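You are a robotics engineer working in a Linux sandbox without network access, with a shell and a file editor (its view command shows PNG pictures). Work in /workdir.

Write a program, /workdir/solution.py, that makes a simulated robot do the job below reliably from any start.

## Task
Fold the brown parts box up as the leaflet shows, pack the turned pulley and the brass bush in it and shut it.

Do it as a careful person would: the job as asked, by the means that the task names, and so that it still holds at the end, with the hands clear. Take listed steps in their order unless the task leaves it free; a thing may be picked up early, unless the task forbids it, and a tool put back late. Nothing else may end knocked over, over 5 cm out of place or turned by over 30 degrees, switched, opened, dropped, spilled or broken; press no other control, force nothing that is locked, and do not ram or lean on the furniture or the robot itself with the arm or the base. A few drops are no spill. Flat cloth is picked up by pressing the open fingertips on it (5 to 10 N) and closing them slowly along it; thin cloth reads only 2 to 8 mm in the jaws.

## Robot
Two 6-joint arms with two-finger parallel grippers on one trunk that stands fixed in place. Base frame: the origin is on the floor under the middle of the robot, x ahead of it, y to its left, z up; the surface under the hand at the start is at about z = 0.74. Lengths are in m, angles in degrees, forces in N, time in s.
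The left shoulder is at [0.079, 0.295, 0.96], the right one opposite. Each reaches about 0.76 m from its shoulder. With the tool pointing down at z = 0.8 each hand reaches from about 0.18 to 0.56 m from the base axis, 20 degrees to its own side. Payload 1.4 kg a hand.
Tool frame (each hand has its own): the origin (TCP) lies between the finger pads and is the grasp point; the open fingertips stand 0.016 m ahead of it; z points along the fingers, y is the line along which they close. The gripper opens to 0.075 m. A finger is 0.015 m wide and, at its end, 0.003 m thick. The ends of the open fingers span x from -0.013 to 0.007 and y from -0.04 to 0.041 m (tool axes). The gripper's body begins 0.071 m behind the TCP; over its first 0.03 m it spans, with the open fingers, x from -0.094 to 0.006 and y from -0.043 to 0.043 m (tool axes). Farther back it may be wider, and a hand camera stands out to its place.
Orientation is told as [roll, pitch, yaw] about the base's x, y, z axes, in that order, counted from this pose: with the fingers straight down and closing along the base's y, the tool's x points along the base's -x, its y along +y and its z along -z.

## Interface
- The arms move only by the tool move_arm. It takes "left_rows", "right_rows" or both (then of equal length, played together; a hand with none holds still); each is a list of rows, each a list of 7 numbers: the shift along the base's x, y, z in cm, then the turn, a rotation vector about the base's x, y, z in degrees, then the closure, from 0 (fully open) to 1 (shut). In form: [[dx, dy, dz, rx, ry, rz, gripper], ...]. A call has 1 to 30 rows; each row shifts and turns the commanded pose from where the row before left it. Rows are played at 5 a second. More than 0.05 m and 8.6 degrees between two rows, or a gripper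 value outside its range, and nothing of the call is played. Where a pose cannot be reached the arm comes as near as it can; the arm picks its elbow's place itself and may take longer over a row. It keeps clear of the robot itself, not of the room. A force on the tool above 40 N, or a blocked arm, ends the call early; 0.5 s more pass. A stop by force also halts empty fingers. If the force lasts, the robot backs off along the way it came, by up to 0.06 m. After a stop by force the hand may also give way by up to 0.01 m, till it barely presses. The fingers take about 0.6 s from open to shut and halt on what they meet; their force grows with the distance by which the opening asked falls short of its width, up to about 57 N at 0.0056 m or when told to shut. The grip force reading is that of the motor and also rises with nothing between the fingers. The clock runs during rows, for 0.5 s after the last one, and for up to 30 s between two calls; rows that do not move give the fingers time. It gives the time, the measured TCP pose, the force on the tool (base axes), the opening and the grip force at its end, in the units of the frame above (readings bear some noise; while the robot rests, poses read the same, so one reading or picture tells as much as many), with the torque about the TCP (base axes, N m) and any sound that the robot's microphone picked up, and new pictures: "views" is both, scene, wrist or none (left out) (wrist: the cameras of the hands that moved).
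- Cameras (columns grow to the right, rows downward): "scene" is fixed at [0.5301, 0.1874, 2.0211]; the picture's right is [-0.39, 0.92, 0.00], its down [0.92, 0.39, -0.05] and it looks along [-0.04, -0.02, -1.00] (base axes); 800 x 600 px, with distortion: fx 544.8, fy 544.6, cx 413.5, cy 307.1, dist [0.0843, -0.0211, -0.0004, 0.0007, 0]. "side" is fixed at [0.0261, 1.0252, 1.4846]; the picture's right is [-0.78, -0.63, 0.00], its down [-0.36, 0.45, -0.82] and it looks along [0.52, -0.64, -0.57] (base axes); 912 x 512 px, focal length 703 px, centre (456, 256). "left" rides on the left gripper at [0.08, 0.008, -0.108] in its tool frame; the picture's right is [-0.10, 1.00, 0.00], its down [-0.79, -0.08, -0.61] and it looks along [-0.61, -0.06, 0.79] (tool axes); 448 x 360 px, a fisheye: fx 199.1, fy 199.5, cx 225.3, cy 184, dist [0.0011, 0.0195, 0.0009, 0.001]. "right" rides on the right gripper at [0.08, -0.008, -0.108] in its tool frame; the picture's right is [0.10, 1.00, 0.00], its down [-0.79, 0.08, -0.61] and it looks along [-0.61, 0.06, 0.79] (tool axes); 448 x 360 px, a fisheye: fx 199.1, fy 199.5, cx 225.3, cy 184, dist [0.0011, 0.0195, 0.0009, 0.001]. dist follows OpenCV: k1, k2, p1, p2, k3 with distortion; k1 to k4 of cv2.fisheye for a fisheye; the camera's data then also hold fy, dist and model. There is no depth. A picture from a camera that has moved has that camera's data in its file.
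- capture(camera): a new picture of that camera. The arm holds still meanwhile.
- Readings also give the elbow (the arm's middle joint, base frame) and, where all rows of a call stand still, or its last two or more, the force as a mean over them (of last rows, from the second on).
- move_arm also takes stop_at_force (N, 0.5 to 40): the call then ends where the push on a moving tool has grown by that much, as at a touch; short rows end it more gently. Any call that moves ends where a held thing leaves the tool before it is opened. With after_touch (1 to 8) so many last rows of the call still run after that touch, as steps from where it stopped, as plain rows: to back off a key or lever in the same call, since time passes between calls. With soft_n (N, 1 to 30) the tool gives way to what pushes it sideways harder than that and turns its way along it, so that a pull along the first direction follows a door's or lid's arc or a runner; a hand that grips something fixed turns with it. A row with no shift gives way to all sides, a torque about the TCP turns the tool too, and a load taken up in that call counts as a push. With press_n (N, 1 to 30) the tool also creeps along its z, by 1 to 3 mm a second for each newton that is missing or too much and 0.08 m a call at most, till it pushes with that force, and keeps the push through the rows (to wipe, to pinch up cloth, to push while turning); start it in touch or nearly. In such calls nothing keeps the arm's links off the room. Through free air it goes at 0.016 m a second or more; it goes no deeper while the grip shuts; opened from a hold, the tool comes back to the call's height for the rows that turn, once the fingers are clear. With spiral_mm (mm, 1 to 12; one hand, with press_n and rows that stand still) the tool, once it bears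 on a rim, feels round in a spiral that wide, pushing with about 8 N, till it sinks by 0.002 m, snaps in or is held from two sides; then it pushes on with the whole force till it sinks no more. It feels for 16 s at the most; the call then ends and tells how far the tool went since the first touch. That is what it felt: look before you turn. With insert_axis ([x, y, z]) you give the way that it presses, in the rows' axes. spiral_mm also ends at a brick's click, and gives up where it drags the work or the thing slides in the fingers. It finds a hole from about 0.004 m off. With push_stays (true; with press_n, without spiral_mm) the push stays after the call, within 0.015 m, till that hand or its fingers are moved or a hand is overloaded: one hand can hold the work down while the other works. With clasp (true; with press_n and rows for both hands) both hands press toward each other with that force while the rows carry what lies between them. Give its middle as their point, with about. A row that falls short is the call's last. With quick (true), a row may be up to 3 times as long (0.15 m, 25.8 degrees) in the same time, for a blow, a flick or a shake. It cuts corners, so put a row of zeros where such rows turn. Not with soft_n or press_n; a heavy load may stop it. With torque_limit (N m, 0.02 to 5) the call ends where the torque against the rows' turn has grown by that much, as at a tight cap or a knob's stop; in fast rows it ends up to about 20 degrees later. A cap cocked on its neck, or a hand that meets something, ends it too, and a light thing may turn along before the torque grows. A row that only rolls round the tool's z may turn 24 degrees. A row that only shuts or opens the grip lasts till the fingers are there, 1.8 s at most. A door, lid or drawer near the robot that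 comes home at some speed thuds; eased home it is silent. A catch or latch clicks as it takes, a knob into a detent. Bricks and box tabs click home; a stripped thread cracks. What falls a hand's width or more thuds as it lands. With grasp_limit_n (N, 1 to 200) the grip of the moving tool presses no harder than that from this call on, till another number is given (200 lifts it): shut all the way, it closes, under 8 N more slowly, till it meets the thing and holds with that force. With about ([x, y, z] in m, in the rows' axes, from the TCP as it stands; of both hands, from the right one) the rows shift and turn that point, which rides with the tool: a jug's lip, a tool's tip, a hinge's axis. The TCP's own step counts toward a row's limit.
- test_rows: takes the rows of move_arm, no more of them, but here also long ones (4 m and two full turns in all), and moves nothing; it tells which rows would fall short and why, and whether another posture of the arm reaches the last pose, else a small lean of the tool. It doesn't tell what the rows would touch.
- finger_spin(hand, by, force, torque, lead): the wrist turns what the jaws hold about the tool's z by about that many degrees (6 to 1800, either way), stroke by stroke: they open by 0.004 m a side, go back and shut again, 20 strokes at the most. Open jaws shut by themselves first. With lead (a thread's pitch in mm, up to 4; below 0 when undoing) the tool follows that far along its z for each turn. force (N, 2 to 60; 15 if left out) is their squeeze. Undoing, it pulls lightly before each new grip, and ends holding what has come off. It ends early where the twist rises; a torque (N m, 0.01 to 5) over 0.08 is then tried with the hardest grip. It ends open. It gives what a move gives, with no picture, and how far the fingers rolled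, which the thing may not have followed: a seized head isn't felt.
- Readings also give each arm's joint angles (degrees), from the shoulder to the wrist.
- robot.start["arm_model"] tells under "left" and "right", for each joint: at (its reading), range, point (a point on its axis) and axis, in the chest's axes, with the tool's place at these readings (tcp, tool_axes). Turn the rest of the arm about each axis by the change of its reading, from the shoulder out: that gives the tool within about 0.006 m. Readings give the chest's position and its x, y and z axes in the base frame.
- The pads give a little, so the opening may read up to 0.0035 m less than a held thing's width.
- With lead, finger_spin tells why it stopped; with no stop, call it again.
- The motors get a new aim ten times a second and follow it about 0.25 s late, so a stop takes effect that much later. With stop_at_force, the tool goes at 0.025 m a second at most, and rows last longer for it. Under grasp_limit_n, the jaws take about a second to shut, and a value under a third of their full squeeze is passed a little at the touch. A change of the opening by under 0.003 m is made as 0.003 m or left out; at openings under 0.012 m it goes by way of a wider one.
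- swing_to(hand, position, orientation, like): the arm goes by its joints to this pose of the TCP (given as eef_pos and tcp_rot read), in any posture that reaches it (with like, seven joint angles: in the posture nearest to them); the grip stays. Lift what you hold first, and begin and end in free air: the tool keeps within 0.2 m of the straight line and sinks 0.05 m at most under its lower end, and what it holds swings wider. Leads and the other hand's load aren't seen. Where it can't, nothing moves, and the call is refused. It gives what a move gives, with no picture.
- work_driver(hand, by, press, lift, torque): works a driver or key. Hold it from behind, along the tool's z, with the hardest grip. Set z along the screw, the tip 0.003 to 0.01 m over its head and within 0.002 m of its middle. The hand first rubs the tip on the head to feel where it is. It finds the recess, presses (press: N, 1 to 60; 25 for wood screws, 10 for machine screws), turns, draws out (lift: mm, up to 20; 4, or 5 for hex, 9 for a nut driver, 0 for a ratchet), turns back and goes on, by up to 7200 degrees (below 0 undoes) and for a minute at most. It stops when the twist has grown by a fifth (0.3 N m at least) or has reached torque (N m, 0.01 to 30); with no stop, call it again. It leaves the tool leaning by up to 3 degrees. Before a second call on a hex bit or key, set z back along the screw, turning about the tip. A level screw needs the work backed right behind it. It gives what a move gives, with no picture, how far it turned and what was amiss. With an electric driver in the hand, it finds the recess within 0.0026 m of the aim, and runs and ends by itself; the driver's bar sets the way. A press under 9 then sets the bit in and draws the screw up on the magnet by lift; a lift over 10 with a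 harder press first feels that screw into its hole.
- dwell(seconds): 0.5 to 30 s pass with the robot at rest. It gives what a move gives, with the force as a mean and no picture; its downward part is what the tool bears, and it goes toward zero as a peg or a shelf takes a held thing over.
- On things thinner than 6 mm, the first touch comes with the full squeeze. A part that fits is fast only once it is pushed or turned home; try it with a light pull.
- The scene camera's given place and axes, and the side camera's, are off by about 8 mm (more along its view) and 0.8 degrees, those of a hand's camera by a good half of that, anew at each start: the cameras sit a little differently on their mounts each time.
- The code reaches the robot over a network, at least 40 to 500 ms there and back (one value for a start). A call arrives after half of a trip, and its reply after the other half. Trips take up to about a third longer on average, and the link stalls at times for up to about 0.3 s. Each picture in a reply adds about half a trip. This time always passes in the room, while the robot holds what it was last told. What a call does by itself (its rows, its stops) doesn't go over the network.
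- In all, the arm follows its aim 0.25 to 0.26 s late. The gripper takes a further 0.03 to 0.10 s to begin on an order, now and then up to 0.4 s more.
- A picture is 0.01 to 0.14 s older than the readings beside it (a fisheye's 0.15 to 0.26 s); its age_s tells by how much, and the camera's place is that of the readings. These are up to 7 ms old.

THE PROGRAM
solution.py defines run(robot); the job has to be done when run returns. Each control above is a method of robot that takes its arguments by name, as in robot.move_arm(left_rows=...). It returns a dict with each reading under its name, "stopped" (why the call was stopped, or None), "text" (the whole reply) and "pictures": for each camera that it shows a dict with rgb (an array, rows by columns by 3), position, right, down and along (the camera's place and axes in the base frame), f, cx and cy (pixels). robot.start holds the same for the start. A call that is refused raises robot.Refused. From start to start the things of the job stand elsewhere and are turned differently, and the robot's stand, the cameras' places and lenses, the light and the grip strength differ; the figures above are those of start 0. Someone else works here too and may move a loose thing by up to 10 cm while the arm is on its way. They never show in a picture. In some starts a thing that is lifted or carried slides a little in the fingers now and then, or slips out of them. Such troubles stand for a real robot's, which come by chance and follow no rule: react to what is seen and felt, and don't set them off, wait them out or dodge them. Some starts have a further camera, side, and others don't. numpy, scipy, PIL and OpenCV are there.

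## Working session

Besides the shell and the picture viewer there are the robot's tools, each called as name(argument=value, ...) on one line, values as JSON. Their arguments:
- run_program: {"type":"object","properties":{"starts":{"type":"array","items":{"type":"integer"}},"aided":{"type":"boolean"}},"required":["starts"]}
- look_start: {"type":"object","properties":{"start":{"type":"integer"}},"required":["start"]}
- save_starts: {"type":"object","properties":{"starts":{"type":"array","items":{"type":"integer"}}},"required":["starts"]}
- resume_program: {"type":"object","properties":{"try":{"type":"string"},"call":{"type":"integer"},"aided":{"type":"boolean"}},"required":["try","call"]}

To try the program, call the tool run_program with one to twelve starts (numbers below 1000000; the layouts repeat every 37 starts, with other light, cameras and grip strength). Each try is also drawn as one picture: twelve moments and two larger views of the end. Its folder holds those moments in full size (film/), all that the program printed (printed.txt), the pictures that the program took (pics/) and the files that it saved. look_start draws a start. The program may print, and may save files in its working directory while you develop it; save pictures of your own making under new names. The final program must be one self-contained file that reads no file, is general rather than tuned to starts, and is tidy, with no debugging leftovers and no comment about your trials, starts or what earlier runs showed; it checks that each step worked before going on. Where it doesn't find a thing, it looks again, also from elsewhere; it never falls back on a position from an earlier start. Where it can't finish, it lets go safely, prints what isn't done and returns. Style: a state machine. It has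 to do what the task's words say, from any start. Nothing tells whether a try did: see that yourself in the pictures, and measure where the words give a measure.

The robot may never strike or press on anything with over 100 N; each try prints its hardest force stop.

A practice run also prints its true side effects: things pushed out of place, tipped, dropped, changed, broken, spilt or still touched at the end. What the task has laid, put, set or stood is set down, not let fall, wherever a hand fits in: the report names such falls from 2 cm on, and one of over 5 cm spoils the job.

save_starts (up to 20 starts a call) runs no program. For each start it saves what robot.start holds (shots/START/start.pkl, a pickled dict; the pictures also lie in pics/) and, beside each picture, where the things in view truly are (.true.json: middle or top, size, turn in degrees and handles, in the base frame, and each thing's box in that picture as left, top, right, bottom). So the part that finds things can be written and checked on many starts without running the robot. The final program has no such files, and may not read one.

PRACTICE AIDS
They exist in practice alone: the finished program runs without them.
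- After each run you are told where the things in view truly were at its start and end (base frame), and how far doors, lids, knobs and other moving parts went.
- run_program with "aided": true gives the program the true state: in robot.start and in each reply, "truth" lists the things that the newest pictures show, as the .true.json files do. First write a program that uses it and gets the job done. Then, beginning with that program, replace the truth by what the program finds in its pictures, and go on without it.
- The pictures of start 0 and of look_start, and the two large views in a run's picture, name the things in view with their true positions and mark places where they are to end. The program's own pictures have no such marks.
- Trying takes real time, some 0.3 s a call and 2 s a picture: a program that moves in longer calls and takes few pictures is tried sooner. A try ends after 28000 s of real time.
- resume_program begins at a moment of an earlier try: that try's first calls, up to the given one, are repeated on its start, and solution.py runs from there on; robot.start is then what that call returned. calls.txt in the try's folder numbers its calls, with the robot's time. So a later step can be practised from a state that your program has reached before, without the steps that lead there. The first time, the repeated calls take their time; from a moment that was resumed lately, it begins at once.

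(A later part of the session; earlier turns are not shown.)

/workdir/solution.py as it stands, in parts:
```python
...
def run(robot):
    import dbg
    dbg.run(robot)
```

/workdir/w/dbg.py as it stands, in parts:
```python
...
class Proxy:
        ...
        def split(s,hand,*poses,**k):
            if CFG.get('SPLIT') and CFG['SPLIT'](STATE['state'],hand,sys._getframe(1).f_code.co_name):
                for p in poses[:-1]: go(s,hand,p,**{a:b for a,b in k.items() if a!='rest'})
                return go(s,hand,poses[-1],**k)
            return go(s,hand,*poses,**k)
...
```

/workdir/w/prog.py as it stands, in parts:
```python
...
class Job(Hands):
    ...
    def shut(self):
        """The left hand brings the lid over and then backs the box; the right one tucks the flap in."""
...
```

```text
truly, parts that move: brown parts box back wall turns from 90 (shut) to 0 (open) degrees: -0 at the start, -0.9 to 90.4 on the way, 87.8 at the end; brown parts box right back ear turns from 90 (shut) to 0 (open) degrees: 0 at the start, -32 to 147.5 on the way, 89.5 at the end; brown parts box lid turns from 90 (shut) to 0 (open) degrees: -0 at the start, -0.1 to 91.5 on the way, 91.5 at the end; brown parts box right lid wing turns from 90 (shut) to 0 (open) degrees: 0 at the start, 0 to 168.9 on the way, 99.8 at the end; brown parts box left front ear turns from 90 (shut) to 0 (open) degrees: -0 at the start, -28.4 to 140 on the way, 89.6 at the end; brown parts box right side turns from 90 (shut) to 0 (open) degrees: -0 at the start, -0 to 148 on the way, 89.3 at the end; brown parts box left side turns from 90 (shut) to 0 (open) degrees: -0 at the start, -0 to 147.2 on the way, 89.2 at the end; brown parts box lid flap turns from 90 (shut) to 0 (open) degrees: -0 at the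 start, -0 to 104 on the way, 88.3 at the end
The box is folded, packed and shut.

start 39: the program ran to its end; ended at 1326 s after 606 calls; force stops 0; side effects: none; picture: runs/108_start39/film.png
truly, at the start (base frame, m): brown parts box middle [0.345, 0.261, 0.741], turned 23.0 degrees; turned pulley middle [0.274, -0.133, 0.748], turned -126.0 degrees; brown parts box inside top [0.345, 0.263, 0.743], turned 23.0 degrees; brass bush middle [0.373, 0.022, 0.749], turned 128.0 degrees; brown parts box back wall middle [0.31, 0.345, 0.741], turned to -0.0 degrees (shut 90.0, open 0.0); brown parts box left back ear middle [0.2, 0.296, 0.741], turned to 0.0 degrees (shut 90.0, open 0.0); brown parts box left side middle [0.234, 0.215, 0.741], turned to -0.0 degrees (shut 90.0, open 0.0); brown parts box lid middle [0.277, 0.424, 0.741], turned to -0.0 degrees (shut 90.0, open 0.0); brown parts box left lid wing middle [0.177, 0.385, 0.741], turned to 0.0 degrees (shut 90.0, open 0.0); brown parts box front wall middle [0.38, 0.178, 0.741], turned to -0.0 degrees (shut 90.0, open 0.0); brown parts box left front ear middle [0.268, 0.134, 0.741], turned to -0.0 degrees (shut 90.0, open 0.0); brown parts box right back ear middle [0.423, 0.389, 0.741], turned to 0.0 degrees (shut 90.0, open 0.0); brown parts box right side middle [0.457, 0.308, 0.741], turned to -0.0 degrees (shut 90.0, open 0.0); brown parts box wall top middle [0.393, 0.148, 0.741], turned to -0.0 degrees (shut 90.0, open 0.0); brown parts box right lid wing middle [0.376, 0.468, 0.741], turned to 0.0 degrees (shut 90.0, open 0.0); brown parts box lid flap middle [0.246, 0.499, 0.741], turned to -0.0 degrees (shut 90.0, open 0.0)
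truly, at the end (base frame, m): brown parts box middle [0.363, -0.058, 0.741], turned 1.0 degrees; turned pulley middle [0.322, -0.056, 0.751], turned 166.0 degrees; brown parts box inside top [0.363, -0.056, 0.743], turned 1.0 degrees; brown parts box left front ear middle [0.301, -0.117, 0.771], turned to 89.6 degrees (shut 90.0, open 0.0); brown parts box wall top middle [0.364, -0.116, 0.8], turned to 88.4 degrees (shut 90.0, open 0.0); brown parts box front wall middle [0.364, -0.12, 0.771], turned to 89.5 degrees (shut 90.0, open 0.0); brown parts box inner wall middle [0.364, -0.112, 0.771], turned to 90.9 degrees (shut 90.0, open 0.0); brown parts box lid flap middle [0.363, -0.108, 0.775], turned to 87.6 degrees (shut 90.0, open 0.0); brown parts box left side middle [0.271, -0.059, 0.771], turned to 89.3 degrees (shut 90.0, open 0.0); brown parts box left lid wing middle [0.279, -0.054, 0.779], turned to 99.8 degrees (shut 90.0, open 0.0); brown parts box right front ear middle [0.426, -0.115, 0.771], turned to 89.6 degrees (shut 90.0, open 0.0); brown parts box lid middle [0.363, -0.051, 0.799], turned to 92.2 degrees (shut 90.0, open 0.0); brown parts box left back ear middle [0.3, 0.0, 0.771], turned to 89.5 degrees (shut 90.0, open 0.0); brown parts box back wall middle [0.362, 0.005, 0.771], turned to 87.9 degrees (shut 90.0, open 0.0); brown parts box right back ear middle [0.424, 0.001, 0.771], turned to 89.5 degrees (shut 90.0, open 0.0); brown parts box right lid wing middle [0.446, -0.053, 0.779], turned to 100.1 degrees (shut 90.0, open 0.0)
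truly, parts that move: brown parts box back wall turns from 90 (shut) to 0 (open) degrees: -0 at the start, -1.1 to 90.4 on the way, 87.9 at the end; brown parts box left back ear turns from 90 (shut) to 0 (open) degrees: 0 at the start, -28.8 to 147.9 on the way, 89.5 at the end; brown parts box left side turns from 90 (shut) to 0 (open) degrees: -0 at the start, -0 to 147.3 on the way, 89.3 at the end; brown parts box lid turns from 90 (shut) to 0 (open) degrees: -0 at the start, -0.1 to 92.2 on the way, 92.2 at the end; brown parts box left lid wing turns from 90 (shut) to 0 (open) degrees: 0 at the start, 0 to 169.5 on the way, 99.8 at the end; brown parts box front wall turns from 90 (shut) to 0 (open) degrees: -0 at the start, -0.2 to 91.1 on the way, 89.5 at the end; brown parts box left front ear turns from 90 (shut) to 0 (open) degrees: -0 at the start, -28.8 to 139.3 on the way, 89.6 at the end; brown parts box right back ear turns from 90 (shut) to 0 (open) degrees: 0 at the start, -27.9 to 147.7 on the way, 89.5 at the end
The box is folded, packed and shut.
```

```bash
cd /workdir; w/sm 12
```

```text
108_start18 last check_lid push 3 carry 4 seat 2 FAIL 0 614 1497.3 real 1167 s cpu 89 s
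108_start21 last check_lid push 2 carry 4 seat 1 FAIL 0 588 1281.2 real 1059 s cpu 84 s
108_start23 last check_lid push 3 carry 3 seat 1 FAIL 1 612 1407.5 real 1088 s cpu 87 s
    56 clear STOPPED stopped in row 1 (right hand): the held thing left the tool 
    56 clear SETBACK the part slipped out of the fingers @ clear:1810 put_aside:1697 set_down:1683 move:903 play:879 >p[346.0 -350.0 8.0] b[374.0 -249.0 9.0]
108_start25 last check_lid push 3 carry 5 seat 1 FAIL 0 641 1387.2 real 1105 s cpu 97 s
    490 back_wall SETBACK the back wall does not stay up @ back_wall:1988 >[364.0 -117.0 -1.8] bw6 l3
108_start26 last check_lid push 4 carry 4 seat 3 FAIL 2 636 1368.4 real 1090 s cpu 89 s
108_start27 last check_lid push 3 carry 4 seat 1 FAIL 0 595 1303.4 real 1069 s cpu 89 s
108_start28 last check_lid push 6 carry 3 seat 1 FAIL 0 677 1512.9 real 1182 s cpu 102 s
    505 back_wall SETBACK the back wall does not stay up @ back_wall:1988 >[355.0 -74.0 -0.0] bw13 l-0
    554 pack STOPPED stopped in row 6 (right hand): the held thing left the tool 
    554 pack SETBACK the part slipped out of the fingers @ pack:2005 set_down:1682 move:903 play:879 >lfe90 bw40 l1 p[538.0 -245.0 8.0] b[438.0 -344.0 9.0]
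108_start30 last check_lid push 6 carry 4 seat 2 FAIL 0 642 1442.1 real 1139 s cpu 95 s
108_start33 last check_lid push 2 carry 4 seat 3 FAIL 0 630 1466.7 real 1137 s cpu 87 s
108_start35 last check_lid push 6 carry 4 seat 1 FAIL 0 620 1589.4 real 1189 s cpu 93 s
108_start36 last check_lid push 7 carry 3 seat 1 FAIL 0 628 1569.2 real 1206 s cpu 94 s
    53 clear STOPPED stopped in row 5 (right hand): the held thing left the tool 
108_start39 last check_lid push 5 carry 4 seat 1 FAIL 0 606 1326.0 real 1078 s cpu 90 s
```

```bash
cd /workdir
for s in 25 28; do echo "== $s"; sed -n '/===== flap/,/===== pack/p' runs/108_start$s/out.txt | cut -c1-200; done; echo == 36; sed -n '/===== clear/,/===== place/p' runs/108_start36/out.txt | cut -c1-200
```

```text
== 25
 430  963.6 ===== flap
 430  963.6 carry_box [355.0 -65.0 0.0]
 433  970.7  locate v82 r OK  m117 c0.00 s0.00 [284.9 0.6 -89.3] mv [1.5 -1.9 0.3] err [-12.1 0.6 -0.5]
 440  986.0  locate v83 r OK  m153 c0.00 s0.00 [354.3 -61.7 0.4] mv [-0.7 3.3 0.4] err [-14.7 1.3 -0.3]
 440  986.0 fold_over left flap
 443  991.2  locate v84 r OK  m131 c0.01 s0.00 [354.9 -62.4 0.5] mv [0.5 -0.8 0.1] err [-14.1 0.6 -0.2]
 446  998.5  locate v85 l OK  m80 c0.01 s0.00 [356.7 -63.3 0.6] mv [1.9 -0.9 0.0] err [-12.3 -0.3 -0.1]
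 446  998.5  poke left flap 33 14
 456 1018.0   TRUE poke [369.0 -63.0 0.7]  fl10
 465 1046.9  locate v86 l OK  m177 c0.00 s0.00 [355.6 -63.1 0.6] mv [-1.1 0.2 -0.0] err [-13.4 -0.1 -0.2] | fl47 | T fl49
 466 1046.9  TRUE fold_over   fl49
 466 1046.9 ===== back_wall
 469 1054.0 locate v87 r OK  m151 c0.00 s0.00 [355.7 -62.8 0.5] mv [0.1 0.3 -0.0] err [-13.3 0.2 -0.2]
 470 1057.6 raise_back_wall
 472 1060.6  locate v88 l OK  m133 c0.01 s0.00 [355.3 -63.7 0.3] mv [-0.4 -0.9 -0.2] err [-13.7 -0.7 -0.4]
 483 1091.6  TRUE raise_back_wall [363.0 -102.0 -0.6] tilt26 wt92 iw87 bw24 l18 fl46
 490 1112.4 locate v89 l OK  m178 c0.01 s0.00 [347.6 -116.5 -2.4] mv [-7.7 -52.8 -2.7] err [-16.4 0.5 -0.6] | bw5 l4 fl43 | T bw6 l3 fl46
 490 1112.4 SETBACK the back wall does not stay up @ enter:1737 back_wall:1988
 491 1112.4 TRUE setback [364.0 -117.0 -1.8]  bw6 l3
 491 1112.4 back_off
 497 1125.2 ===== back_wall
 499 1129.1 locate v90 l OK  m181 c0.00 s0.00 [350.2 -116.2 -2.4] mv [2.5 0.4 0.1] err [-13.8 0.8 -0.5] | bw7 l2 fl45 | T bw6 l3 fl46
 499 1129.1 carry_box [355.0 -65.0 0.0]
 502 1141.3  locate v91 r OK  m75 c0.01 s0.00 [350.7 -114.3 -2.0] mv [0.6 1.8 0.4] err [-13.3 2.7 -0.2]
 509 1153.5  locate v92 r OK  m149 c0.00 s0.00 [352.4 -67.7 0.5] mv [-2.6 -2.7 0.5] err [-14.6 0.3 -0.2]
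 512 1158.3 locate v93 r OK  m155 c0.00 s0.00 [353.5 -69.4 0.2] mv [1.0 -1.7 -0.3] err [-13.5 -1.4 -0.5]
 513 1161.9 raise_back_wall
 515 1164.7  locate v94 l OK  m147 c0.01 s0.02 [353.6 -69.7 0.4] mv [0.1 -0.3 0.1] err [-13.4 -1.7 -0.4]
 526 1195.1  TRUE raise_back_wall [367.0 -66.0 0.5]  bw79 l14
 533 1215.9 locate v95 l OK  m175 c0.00 s0.00 [351.7 -67.1 -0.2] mv [-1.9 2.5 -0.5] err [-14.3 -1.1 -0.8] | bw38 l7 fl44 | T bw38 l6 fl46
 533 1215.9 ===== pack
== 28
 445 1048.3 ===== flap
 445 1048.3 carry_box [355.0 -65.0 0.0]
 448 1056.4  locate v86 r OK  m109 c0.01 s0.00 [289.0 -5.8 -90.4] mv [-0.5 -2.1 0.2] err [-3.0 2.2 1.0]
 455 1072.3  locate v87 r OK  m153 c0.01 s0.00 [353.5 -64.9 -0.4] mv [-1.5 0.1 -0.4] err [-1.5 5.1 1.4]
 455 1072.3 fold_over left flap
 458 1077.9  locate v88 r OK  m150 c0.01 s0.00 [353.4 -65.0 -0.3] mv [-0.0 -0.1 0.0] err [-1.6 5.0 1.5]
 461 1085.3  locate v89 l OK  m99 c0.01 s0.00 [354.6 -66.1 -0.8] mv [1.2 -1.1 -0.5] err [-0.4 2.9 1.0]
 461 1085.3  poke left flap 33 14
 471 1105.2   TRUE poke [355.0 -70.0 -1.8]  fl11
 480 1134.4  locate v90 l OK  m155 c0.01 s0.00 [354.1 -66.1 -0.5] mv [-0.5 0.0 0.3] err [-0.9 3.9 1.2] | fl52 | T fl55
 481 1134.4  TRUE fold_over   fl55
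 481 1134.4 ===== back_wall
 484 1141.6 locate v91 r OK  m138 c0.00 s0.00 [352.8 -65.2 -0.3] mv [-1.3 0.8 0.2] err [-2.2 4.8 1.3]
 485 1145.3 raise_back_wall
 487 1148.2  locate v92 l OK  m184 c0.01 s0.01 [352.4 -65.5 -1.2] mv [-0.3 -0.3 -0.8] err [-2.6 3.5 0.5]
 498 1179.2  TRUE raise_back_wall [351.0 -79.0 -2.7] tilt35 lbe87 wt81 iw98 bw34 l5 fl53
 505 1200.6 locate v93 l OK  m209 c0.00 s0.00 [352.7 -70.8 0.8] mv [0.2 -5.3 2.0] err [-2.3 3.2 0.8] | bw11 l3 fl51 | T bw13 fl54
 505 1200.6 SETBACK the back wall does not stay up @ enter:1737 back_wall:1988
 506 1200.6 TRUE setback [355.0 -74.0 -0.0]  bw13 l-0
 506 1200.6 back_off
 512 1214.3 ===== back_wall
 514 1218.8 locate v94 l OK  m185 c0.00 s0.00 [354.4 -69.3 0.9] mv [1.7 1.5 0.0] err [-0.6 4.7 0.9] | bw13 fl51 | T bw13 fl54
 517 1229.6 locate v95 r OK  m149 c0.01 s0.00 [353.6 -69.8 1.4] mv [-0.7 -0.5 0.6] err [-1.4 4.2 1.4]
 518 1233.5 raise_back_wall
 520 1236.2  locate v96 l OK  m201 c0.01 s0.00 [353.6 -69.5 0.8] mv [0.0 0.3 -0.6] err [-1.4 4.5 0.7]
 531 1266.7  TRUE raise_back_wall [355.0 -71.0 0.5]  lfe91 bw83 l8 fl52
 538 1288.4 locate v97 l OK  m207 c0.00 s0.00 [353.3 -67.1 0.9] mv [-0.4 2.4 0.0] err [-1.7 2.9 0.4] | bw36 l5 fl49 | T bw40 fl52
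 538 1288.4 ===== pack
== 36
  29   76.0 ===== clear
  29   76.0 spot v15 pulley none 0.05 [538.7 154.7] err [118.7 308.7]
  29   76.0 spot v16 pulley OK 0.78 [412.2 -153.7] err [-7.8 0.3]
  29   76.0 spot v17 bush none 0.00 [399.7 -120.2] err [118.7 60.8]
  29   76.0 spot v18 bush none 0.00 [399.7 -120.2] err [118.7 60.8]
  29   76.0 spot v19 bush OK 0.48 [272.4 -178.4] err [-8.6 2.6]
  29   76.0 pick pulley (15,5,25,-10,35,-20,-28,42,48)
  32   90.1  spot v20 pulley OK 0.76 [410.2 -152.6] err [-9.8 1.4]
  34   94.0  spot v21 pulley OK 0.72 [409.6 -151.9] err [-10.4 2.1]
  38  102.8 set_down pulley [411.1 -149.5 4.0] [540.0 -240.0 4.0] 30
  45  113.2  TRUE set_down [387.0 68.0 67.6]   p[544.0 -239.0 8.0] b[281.0 -181.0 9.0]
  45  113.2 pick bush (15,5,25,-10,35,-20,-28,42,48)
  48  117.8  spot v22 bush OK 0.45 [271.8 -179.2] err [-9.2 1.8]
  50  121.1  spot v23 bush OK 0.64 [271.1 -179.7] err [-9.9 1.3]
  53  129.6  STOPPED stopped in row 5 (right hand): the held thing left the tool; the commanded pose is now the measured one
  55  132.8 set_down bush [274.7 -176.2 8.5] [330.0 -360.0 8.5] 30
  62  143.4  TRUE set_down    p[544.0 -239.0 8.0] b[335.0 -356.0 9.0]
  62  143.4 ===== place
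```

```bash
cd /workdir; for s in 18 21 23 25 26 27 28 30 33 35 36 39; do echo "== $s"; sed -n '/===== shut/,$p' runs/108_start$s/out.txt > /tmp/x.txt; grep -A1 -E "locate .* r .*\| l" /tmp/x.txt | head -1 | cut -c13-170; grep -A1 -E "go r \[0.0 -1[0-9].[0-9] 109" /tmp/x.txt | cut -c13-120 | tr -s ' ' | tr '\n' ' '; echo; sed -n '/ tuck$/,/TRUE tuck/p' /tmp/x.txt | grep " go r" | sed -E 's/.*miss \[[-0-9.]+ ([-0-9.]+) ([-0-9.]+)\].*F \[[-0-9.]+ [-0-9.]+ ([-0-9.]+)\]/(\1,\2|\3)/' | tr '\n' ' '; echo; done
```

```text
== 18
locate v102 r OK  m127 c0.00 s0.03 [353.5 -58.7 -0.1] mv [-0.6 -2.9 -0.4] err [-8.5 -1.7 -0.6] | l59 fl49 | T l58 fl48
 go r [0.0 -16.0 109.6] miss [-0.4 0.1 2.6] op 42.4 /1 F [-2.2 -4.1 2.9]  TRUE bw84 l63 fl93 
(0.1,2.6|2.9) (-2.4,1.6|2.0) (-4.3,1.9|2.4) (-4.9,-1.0|2.9) (-4.2,-1.9|1.1) (-4.0,-2.1|1.2) (-1.3,-0.3|1.5) (0.2,0.2|1.4) (1.2,0.9|2.2) (0.9,-1.4|6.3) 
== 21
locate v100 r OK  m134 c0.00 s0.00 [355.0 -65.6 0.0] mv [0.7 -4.1 -0.2] err [-13.0 1.4 0.6] | l57 fl49 | T l56 fl48
 go r [0.0 -16.0 109.6] miss [-1.0 -0.5 2.2] op 42.5 /1 F [-2.5 -4.7 2.3]  TRUE [368.0 -65.0 0.0] lbe89 bw84 l62 fl94 
(-0.5,2.2|2.3) (-2.8,1.6|2.0) (-6.5,-1.3|1.3) (-6.0,-0.5|2.3) (-4.8,0.1|3.0) (-5.9,-2.3|1.0) (-2.7,-2.2|1.9) (-1.5,-0.7|2.4) (-0.7,1.1|1.7) (-0.5,-1.6|5.5) 
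== 23
locate v106 r OK  m125 c0.00 s0.03 [356.1 -62.4 -0.6] mv [1.0 -3.6 -1.0] err [-7.9 -10.4 -1.6] | l54 fl54 | T l55 fl53
 go r [0.0 -16.0 109.6] miss [-4.0 3.0 -2.1] op 41.8 /1 F [-2.3 -3.1 2.2]  TRUE wt93 bw82 l58 fl106 
(3.0,-2.1|2.2) (3.6,3.1|4.6) (-2.2,-1.8|2.3) (-2.5,-1.2|4.2) (-2.1,-2.2|2.0) (-2.3,-2.4|1.7) (-1.1,-3.9|2.4) (0.8,-2.6|2.0) (1.6,-3.4|2.7) (-0.1,-2.0|6.3) 
== 25
locate v108 r OK  m119 c0.00 s0.02 [353.0 -68.8 0.4] mv [-0.1 -3.2 -0.2] err [-14.0 -0.8 0.1] | l54 fl47 | T l54 fl46
 go r [0.0 -16.0 109.6] miss [-1.5 4.1 2.8] op 42.3 /0 F [-3.1 -2.8 2.0]  TRUE [367.0 -67.0 1.0] bw83 fl102 
(4.1,2.8|2.0) (3.5,5.8|4.0) (-1.7,1.7|3.0) (-3.2,-0.5|3.0) (-2.6,-1.0|2.5) (-1.9,-1.2|1.0) (0.4,-0.0|2.5) (0.8,-0.2|2.4) (0.9,-0.1|2.2) (-0.8,-2.0|5.2) 
== 26
locate v104 r OK  m101 c0.00 s0.01 [358.1 -63.0 -0.7] mv [3.6 -5.7 -0.9] err [3.1 -2.0 -1.6] | l52 fl51 | T l52 fl49
 go r [0.0 -16.0 109.6] miss [-1.9 2.8 0.3] op 41.5 /1 F [-2.7 -4.0 2.1]  TRUE [356.0 -58.0 1.2] bw83 l60 fl104 
(2.8,0.3|2.1) (4.7,4.4|4.2) (-0.1,-0.1|2.1) (-1.2,-1.2|2.0) (-0.7,-0.9|2.2) (-1.5,-2.9|0.8) (1.1,-1.9|1.7) (1.3,-1.9|2.0) (1.6,-1.7|2.4) (-0.4,-2.0|7.2) 
== 27
locate v101 r OK  m142 c0.00 s0.01 [356.4 -65.4 0.2] mv [1.5 -6.6 -0.5] err [7.4 -0.4 -0.2] | l55 fl53 | T l55 fl52
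 go r [0.0 -16.0 109.6] miss [-1.6 4.1 2.5] op 42.2 /1 F [-2.3 -3.4 2.1]  TRUE bw83 l59 fl102 
(4.1,2.5|2.1) (6.3,7.5|3.7) (3.3,4.0|2.2) (3.0,3.4|3.3) (3.9,4.6|3.8) (2.1,1.2|2.4) (4.8,1.4|2.0) (4.6,0.9|1.1) (4.7,0.2|1.7) (0.8,-1.9|6.3) 
== 28
locate v117 r OK  m131 c0.00 s0.00 [353.9 -67.0 1.2] mv [0.2 -2.2 -0.8] err [-1.1 3.0 1.2] | l57 fl52 | T l57 fl52
 go r [0.0 -16.0 109.6] miss [-1.3 2.5 0.7] op 42.3 /0 F [-2.4 -3.1 2.3]  TRUE [355.0 -69.0 0.5] bw84 l62 fl102 
(2.5,0.7|2.3) (0.9,0.9|2.3) (-1.7,-0.9|1.6) (-3.3,-0.8|1.8) (-2.7,-0.6|2.1) (-2.8,-1.2|0.9) (0.5,-1.7|1.3) (1.6,-0.1|2.8) (2.0,-0.5|2.4) (0.1,-0.9|6.4) 
== 30
locate v110 r OK  m108 c0.00 s0.00 [354.3 -70.7 -0.4] mv [-0.1 -7.4 -0.3] err [-1.7 -7.7 -0.7] | l55 fl51 | T l53 fl50
 go r [0.0 -16.0 109.6] miss [-2.4 3.3 3.4] op 42.2 /0 F [-2.6 -3.5 2.5]  TRUE bw82 l58 fl101 
(3.3,3.4|2.5) (5.3,6.7|2.5) (1.4,4.5|1.9) (0.6,3.1|3.5) (0.7,2.4|2.4) (1.1,2.8|0.9) (1.0,0.1|2.2) (3.2,1.3|2.9) (3.3,0.6|1.3) (0.1,-1.5|5.4) 
== 33
locate v102 r OK  m143 c0.00 s0.00 [356.9 -65.3 -0.6] mv [0.9 -6.7 -0.1] err [-0.1 -1.3 -0.0] | l55 fl50 | T l55 fl50
 go r [0.0 -16.0 109.6] miss [-1.6 1.0 -0.1] op 42.3 /1 F [-2.2 -3.4 2.7]  TRUE [357.0 -63.0 -0.0] lbe89 bw83 l60 fl100 
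(1.0,-0.1|2.7) (-0.6,1.5|3.8) (-2.5,0.3|1.8) (-3.0,-0.5|3.1) (-2.4,0.4|3.8) (-2.9,-1.3|1.6) (-0.7,-2.1|2.2) (-0.7,-1.7|0.9) (-0.3,-2.8|0.8) (-1.0,-1.6|6.8) 
== 35
locate v107 r OK  m118 c0.01 s0.00 [353.5 -72.9 -0.7] mv [-2.3 -7.8 -0.4] err [-6.5 -5.9 -0.2] | l57 fl53 | T l56 fl52
 go r [0.0 -16.0 109.6] miss [-0.9 0.4 2.6] op 41.8 /1 F [-2.8 -3.3 2.4]  TRUE [361.0 -69.0 -0.6] lbe89 bw83 l60 fl97 
(0.4,2.6|2.4) (0.9,5.1|2.0) (-2.5,2.5|2.5) (-3.0,2.0|3.3) (-2.4,0.7|3.1) (-3.7,0.5|2.3) (-2.2,-0.9|1.7) (-1.0,0.4|3.3) (-0.6,-0.4|2.0) (-1.6,-2.3|5.4) 
== 36
locate v107 r OK  m143 c0.00 s0.02 [354.8 -61.3 -0.5] mv [0.2 -3.8 -0.2] err [-10.2 -1.3 0.1] | l58 fl52 | T l58 fl51
 go r [0.0 -16.0 109.6] miss [1.1 1.0 1.4] op 41.9 /1 F [-2.6 -3.6 3.4]  TRUE bw84 l62 fl100 
(1.0,1.4|3.4) (-0.9,0.1|2.2) (-5.5,-3.9|1.3) (-4.7,-2.5|3.4) (-4.4,-1.4|1.5) (-5.1,-3.5|-0.2) (-2.0,-4.2|0.5) (-1.2,-2.6|1.6) (0.2,-0.2|2.0) (0.1,-0.8|4.4) 
== 39
locate v103 r OK  m131 c0.00 s0.00 [355.5 -64.4 0.1] mv [0.8 -5.1 0.2] err [-7.5 -6.4 -0.3] | l54 fl52 | T l55 fl50
 go r [0.0 -16.0 109.6] miss [-1.0 3.1 0.6] op 41.8 /1 F [-1.7 -2.4 2.5]  TRUE bw83 l60 fl103 
(3.1,0.6|2.5) (3.9,4.9|4.6) (0.2,2.2|2.4) (0.1,0.8|3.9) (0.9,-0.3|2.7) (1.7,-0.5|2.3) (1.6,-2.8|2.5) (2.8,-1.6|2.2) (2.5,-2.0|2.2) (0.0,-1.5|6.5) 
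```

```bash
cd /workdir; cat > w/cfg.py <<'EOF'
TRACE='raise_back_wall lift_lid'.split()
PEEK=[]
GO=('back_wall',); PEEKGO=('back_wall',)
SPLIT=lambda state,hand,f: f in('lift_lid','raise_back_wall')
CAM='scene'
RESUME='/workdir/runs/108_start25/s_466.pkl'
STOP='pack'
MAXSET=0
def patch(dbg):
    import prog
    pk=dbg.peek
    def peek(*a,**k):
        pk(*a,**k); j=dbg.STATE['job']; r=dbg.STATE['reply']
        if not a: dbg.log('HOLDER',j.tip('right'))
    dbg.peek=peek
def script(job,dbg):
    job.tries['back_wall']=0
    job.run('back_wall')
EOF
./build; ls runs/108_start25/s_46*.pkl runs/108_start28/s_48*.pkl
```

```text
runs/108_start25/s_465.pkl
runs/108_start25/s_466.pkl
runs/108_start25/s_469.pkl
runs/108_start28/s_480.pkl
runs/108_start28/s_481.pkl
runs/108_start28/s_484.pkl
runs/108_start28/s_487.pkl
```

resume_program(try="108_start25", call=466, aided=true)

```text
start 25: the program ran to its end; ended at 1145 s after 78 calls; force stops 0; side effects: none; picture: runs/109_start25/film.png
truly, at the start (base frame, m): brown parts box middle [0.471, 0.198, 0.741], turned -85.0 degrees; turned pulley middle [0.283, 0.055, 0.748], turned 76.0 degrees; brown parts box inside top [0.473, 0.199, 0.743], turned -85.0 degrees; brass bush middle [0.397, -0.066, 0.749], turned 19.0 degrees; brown parts box inner wall middle [0.317, 0.186, 0.741], turned to -0.0 degrees (shut 90.0, open 0.0); brown parts box wall top middle [0.349, 0.188, 0.741], turned to -0.0 degrees (shut 90.0, open 0.0); brown parts box front wall middle [0.381, 0.191, 0.741], turned to -0.0 degrees (shut 90.0, open 0.0); brown parts box left front ear middle [0.374, 0.311, 0.741], turned to -0.0 degrees (shut 90.0, open 0.0); brown parts box right front ear middle [0.394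, 0.071, 0.741], turned to -0.0 degrees (shut 90.0, open 0.0); brown parts box left side middle [0.461, 0.319, 0.741], turned to -0.0 degrees (shut 90.0, open 0.0); brown parts box right side middle [0.481, 0.078, 0.741], turned to -0.0 degrees (shut 90.0, open 0.0); brown parts box back wall middle [0.562, 0.206, 0.741], turned to -0.0 degrees (shut 90.0, open 0.0); brown parts box left back ear middle [0.549, 0.326, 0.741], turned to 0.0 degrees (shut 90.0, open 0.0); brown parts box right back ear middle [0.569, 0.085, 0.741], turned to 0.0 degrees (shut 90.0, open 0.0)
truly, at the end (base frame, m): brown parts box middle [0.365, -0.116, 0.741], turned -2.0 degrees; turned pulley middle [0.561, -0.231, 0.748], turned 24.0 degrees; brown parts box inside top [0.365, -0.114, 0.743], turned -2.0 degrees; brass bush middle [0.52, -0.3, 0.749], turned -18.0 degrees; brown parts box left lid wing middle [0.288, 0.062, 0.776], turned to 102.5 degrees (shut 90.0, open 0.0); brown parts box left back ear middle [0.305, -0.054, 0.771], turned to 87.1 degrees (shut 90.0, open 0.0); brown parts box left front ear middle [0.301, -0.172, 0.771], turned to 89.6 degrees (shut 90.0, open 0.0); brown parts box wall top middle [0.363, -0.174, 0.799], turned to 92.4 degrees (shut 90.0, open 0.0); brown parts box left side middle [0.273, -0.113, 0.771], turned to 89.5 degrees (shut 90.0, open 0.0); brown parts box lid flap middle [0.373, 0.129, 0.784], turned to 46.3 degrees (shut 90.0, open 0.0); brown parts box lid middle [0.371, 0.059, 0.755], turned to 3.8 degrees (shut 90.0, open 0.0); brown parts box front wall middle [0.363, -0.178, 0.771], turned to 89.5 degrees (shut 90.0, open 0.0); brown parts box inner wall middle [0.363, -0.171, 0.771], turned to 86.9 degrees (shut 90.0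, open 0.0); brown parts box back wall middle [0.368, -0.025, 0.744], turned to 5.1 degrees (shut 90.0, open 0.0); brown parts box right back ear middle [0.429, -0.059, 0.771], turned to 87.5 degrees (shut 90.0, open 0.0); brown parts box right front ear middle [0.425, -0.176, 0.771], turned to 89.6 degrees (shut 90.0, open 0.0)
truly, parts that move: brown parts box inner wall turns from 90 (shut) to 0 (open) degrees: -0 at the start, -0 to 110.5 on the way, 86.9 at the end; brown parts box wall top turns from 90 (shut) to 0 (open) degrees: -0 at the start, -0 to 97.9 on the way, 92.4 at the end; brown parts box front wall turns from 90 (shut) to 0 (open) degrees: -0 at the start, -0.7 to 91.2 on the way, 89.5 at the end; brown parts box left front ear turns from 90 (shut) to 0 (open) degrees: -0 at the start, -27.9 to 139.6 on the way, 89.6 at the end; brown parts box right front ear turns from 90 (shut) to 0 (open) degrees: -0 at the start, -28.3 to 139.4 on the way, 89.6 at the end; brown parts box left side turns from 90 (shut) to 0 (open) degrees: -0 at the start, -0 to 146.9 on the way, 89.5 at the end; brown parts box right side turns from 90 (shut) to 0 (open) degrees: -0 at the start, -0 to 147.1 on the way, 89.7 at the end; brown parts box back wall turns from 90 (shut) to 0 (open) degrees: -0 at the start, -1.9 to 22.1 on the way, 5.1 at the end
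The box is folded, packed and shut.
```

```bash
cd /workdir; cut -c1-170 runs/109_start25/out.txt | awk '/ go /{g=$0; getline t; getline h; sub(/^ *[0-9]+ +[0-9.]+ +TRUE +/,"",t); sub(/^.*HOLDER/,"H",h); sub(/ op .* F /," F",g); print g " " h " |" t; next} {print}' | cut -c1-5,13-200
```

```text
 466 ===== back_wall
 469 locate v1 r OK  m153 c0.00 s0.00 [355.6 -62.7 0.5] mv [-0.1 0.4 -0.0] err [-13.4 0.3 -0.2]
 470  go r [0.0 -57.5 61.0] miss [-2.6 6.3 -6.2] F[0.8 -1.9 19.1] H [-2.6 -51.2 54.8] |[369.0 -63.0 0.7]  ls89 rs90 lfe90 rfe90 lbe87 rbe88 fw90 wt90 iw89 lw103
 471 raise_back_wall
 471  lift_lid
 473   locate v2 l OK  m133 c0.01 s0.00 [355.0 -64.4 0.2] mv [-0.6 -1.7 -0.3] err [-14.0 -1.4 -0.5]
 474    go l [15.0 287.3 59.8] miss [-1.8 3.5 -3.2] F[0.1 0.1 0.7] H [-1.7 -49.1 54.3] |fl49 rw100
 476    go l [22.0 253.4 23.7] miss [-2.5 1.5 -1.9] F[-0.2 0.1 0.3] H [-1.8 -48.9 54.2] |
 478    go l [22.0 253.4 23.7] miss [-0.2 -0.4 -1.5] F[0.7 2.3 3.8] H [-1.8 -48.7 54.1] |fl46
 480    go l [22.0 246.6 56.7] miss [0.1 -0.8 -3.5] F[-0.2 -1.7 -2.2] H [-1.8 -48.6 54.0] |wt92 iw88 l4
 482    go l [22.0 234.2 88.0] miss [-0.4 0.9 -5.2] F[0.4 -0.4 -1.6] H [-2.4 -48.7 52.7] |tilt2 l8 fl48
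 484    go l [22.0 224.2 105.6] miss [0.3 4.2 -4.1] F[0.3 1.3 0.3] H [-3.7 -50.1 47.7] |[369.0 -66.0 0.4] tilt11 l4 fl57
 486    go l [22.0 205.9 129.8] miss [0.7 -1.6 -0.8] F[-1.9 1.4 -0.1] H [-14.6 -60.7 28.6] |[365.0 -82.0 -0.8] tilt26 l-4 fl67
 488    go l [22.0 186.7 148.6] miss [1.4 4.0 0.2] F[-1.9 2.1 0.7] H [-14.7 -63.9 25.4] |[365.0 -85.0 -1.1] tilt30 fl72
 490    go l [22.0 167.8 162.8] miss [1.2 8.8 1.7] F[-4.0 2.6 1.0] H [-15.8 -66.8 21.6] |[365.0 -88.0 -1.1] tilt34 fl77
 492    go l [22.0 153.3 171.4] miss [2.4 3.3 -1.6] F[-1.7 1.5 -0.4] H [-19.1 -70.7 16.0] |[366.0 -104.0 -1.1] tilt29 l1 fl74
 494    go l [22.0 138.2 178.8] miss [1.4 8.2 1.4] F[-1.8 3.9 0.3] H [-19.1 -70.7 15.9] |tilt29 l4 fl75
 497    go l [22.0 138.2 178.8] miss [1.0 8.1 1.7] F[-2.6 3.1 -0.2] H [-19.3 -70.8 15.9] |tilt29 
 499    go l [22.0 153.3 171.4] miss [1.2 4.4 -2.1] F[3.2 -0.7 0.4] H [-19.5 -70.8 15.8] |tilt29 l1
 501    go l [22.0 167.8 162.8] miss [1.1 -1.0 -2.7] F[1.4 -2.1 -0.1] H [-19.6 -70.8 15.8] |[366.0 -103.0 -0.7] tilt29 l-1 fl72
 503    go l [22.0 186.7 148.6] miss [0.8 -9.3 -0.8] F[1.7 -3.4 -0.4] H [-19.6 -70.7 15.8] |tilt29 l-3 fl69
 505    go l [22.0 205.9 129.8] miss [0.4 -16.3 -0.6] F[0.2 -4.5 -0.4] H [-19.7 -68.6 16.5] |[365.0 -102.0 -0.7] tilt26 l-4 fl64
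 507    go l [22.0 224.2 105.6] miss [0.2 -22.3 3.2] F[0.6 -5.7 -0.6] H [-19.4 -65.1 18.6] |[365.0 -99.0 -0.6] tilt23 fl57
 509    go l [22.0 224.2 105.6] miss [2.8 -7.7 -1.3] F[0.6 -0.8 0.7] H [-19.6 -65.8 18.0] |tilt24 l-5 fl38
 511    go l [15.0 238.8 152.9] miss [0.0 -3.3 -2.0] F[-0.8 -0.8 -0.6] H [-19.5 -68.2 16.3] |[365.0 -101.0 -0.6] tilt26 bw-2 l-2
 514   go l [0.0 273.4 13.0] miss [-2.8 3.9 -3.3] F[-0.6 -0.1 0.8] H [-19.6 -68.3 16.2] |tilt27 
 516   go l [0.0 218.4 13.0] miss [-0.5 2.6 -4.6] F[2.0 0.5 -1.7] H [-19.7 -68.3 16.2] |tilt27 
 518   go l [0.0 212.3 34.5] miss [3.3 -0.9 -3.4] F[-0.1 0.5 -0.2] H [-19.7 -68.3 16.2] |tilt27 
 520   go l [0.0 202.8 58.8] miss [3.0 -1.6 -2.9] F[-0.6 -0.5 -0.4] H [-19.7 -68.3 16.2] |tilt27 
 522   go l [0.0 189.8 81.4] miss [2.0 -0.2 -3.3] F[-0.1 0.4 -0.3] H [-19.8 -68.4 16.1] |tilt27 
 524   go l [0.0 173.5 101.8] miss [1.5 -0.1 -2.5] F[-0.4 1.2 -0.8] H [-19.8 -68.4 16.1] |tilt27 
 526   go l [0.0 154.6 119.2] miss [-0.1 0.5 -3.0] F[-0.3 0.9 -0.9] H [-19.8 -68.4 16.1] |tilt27 l1 fl46
 528   go l [0.0 135.6 132.0] miss [0.8 2.8 -3.5] F[0.4 1.4 -0.5] H [-20.0 -68.4 16.1] |tilt27 l5
 530   go l [0.0 114.9 141.7] miss [0.0 5.0 -4.4] F[0.3 2.3 -0.5] H [-19.9 -68.4 16.2] |[364.0 -102.0 -0.5] tilt27 l9
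 532   go l [0.0 92.9 148.2] miss [-0.2 6.4 -1.4] F[-2.4 4.6 4.2] H [-19.9 -68.6 16.1] |tilt27 bw15 l18
 534   go l [0.0 70.2 151.3] miss [-1.8 4.1 -2.3] F[-1.6 3.0 -0.2] H [-20.3 -68.7 16.2] |tilt27 bw22 l21
 537  go l [0.0 189.6 85.7] miss [-0.2 1.8 -4.2] F[0.9 -0.1 1.2] H [-20.4 -68.8 16.2] |tilt27 bw8 l7
 543 locate v3 l OK  m174 c0.01 s0.00 [349.8 -116.8 -2.3] mv [-5.2 -52.4 -2.6] err [-15.2 -0.8 -0.4] | bw5 l4 fl44 | T bw5 l4 fl46
 543 SETBACK the back wall does not stay up @ enter:1737 back_wall:1988
 544 TRUE setback [365.0 -116.0 -1.9]  bw5 l4
 544 END setbacks {'back_wall': 1} real 98 s cpu 15 s
```

```bash
cd /workdir; ls; wc -l src/*.py; cat build; cat w/cfg.py; echo ----; cat w/cfg_full.py
```

```text
build
pics
runs
shots
solution.py
src
start0
w
   210 src/a_base.py
   209 src/b_arm.py
   216 src/c_view.py
   183 src/d_track.py
   165 src/e_rig.py
   180 src/f_poses.py
   202 src/g_plan.py
   334 src/h_hands.py
   399 src/j_job.py
  2098 total
#!/bin/bash
# ./build        -> dev stub (w/dbg.py + w/cfg.py drive w/prog.py);  ./build final -> clean file
cd /workdir; cat src/[a-y]_*.py > w/prog.py
if [ "$1" = final ]; then cp w/prog.py solution.py; else printf "import sys\nsys.path.insert(0, '/workdir/w')\ndef run(robot):\n    import dbg\n    dbg.run(robot)\n" > solution.py; fi
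TRACE='raise_back_wall lift_lid'.split()
PEEK=[]
GO=('back_wall',); PEEKGO=('back_wall',)
SPLIT=lambda state,hand,f: f in('lift_lid','raise_back_wall')
CAM='scene'
RESUME='/workdir/runs/108_start25/s_466.pkl'
STOP='pack'
MAXSET=0
def patch(dbg):
    import prog
    pk=dbg.peek
    def peek(*a,**k):
        pk(*a,**k); j=dbg.STATE['job']; r=dbg.STATE['reply']
        if not a: dbg.log('HOLDER',j.tip('right'))
    dbg.peek=peek
def script(job,dbg):
    job.tries['back_wall']=0
    job.run('back_wall')
----
TRACE='push_blank carry_box poke fold_over turn_ear pick set_down back_off raise_back_wall tuck seat_tabs'.split()
PEEK='poke turn_ear fold_over raise_back_wall set_down seat_tabs tuck'.split()
GO=('shut',); PEEKGO=('shut',)
CAM='scene'
MAXSET=4
```

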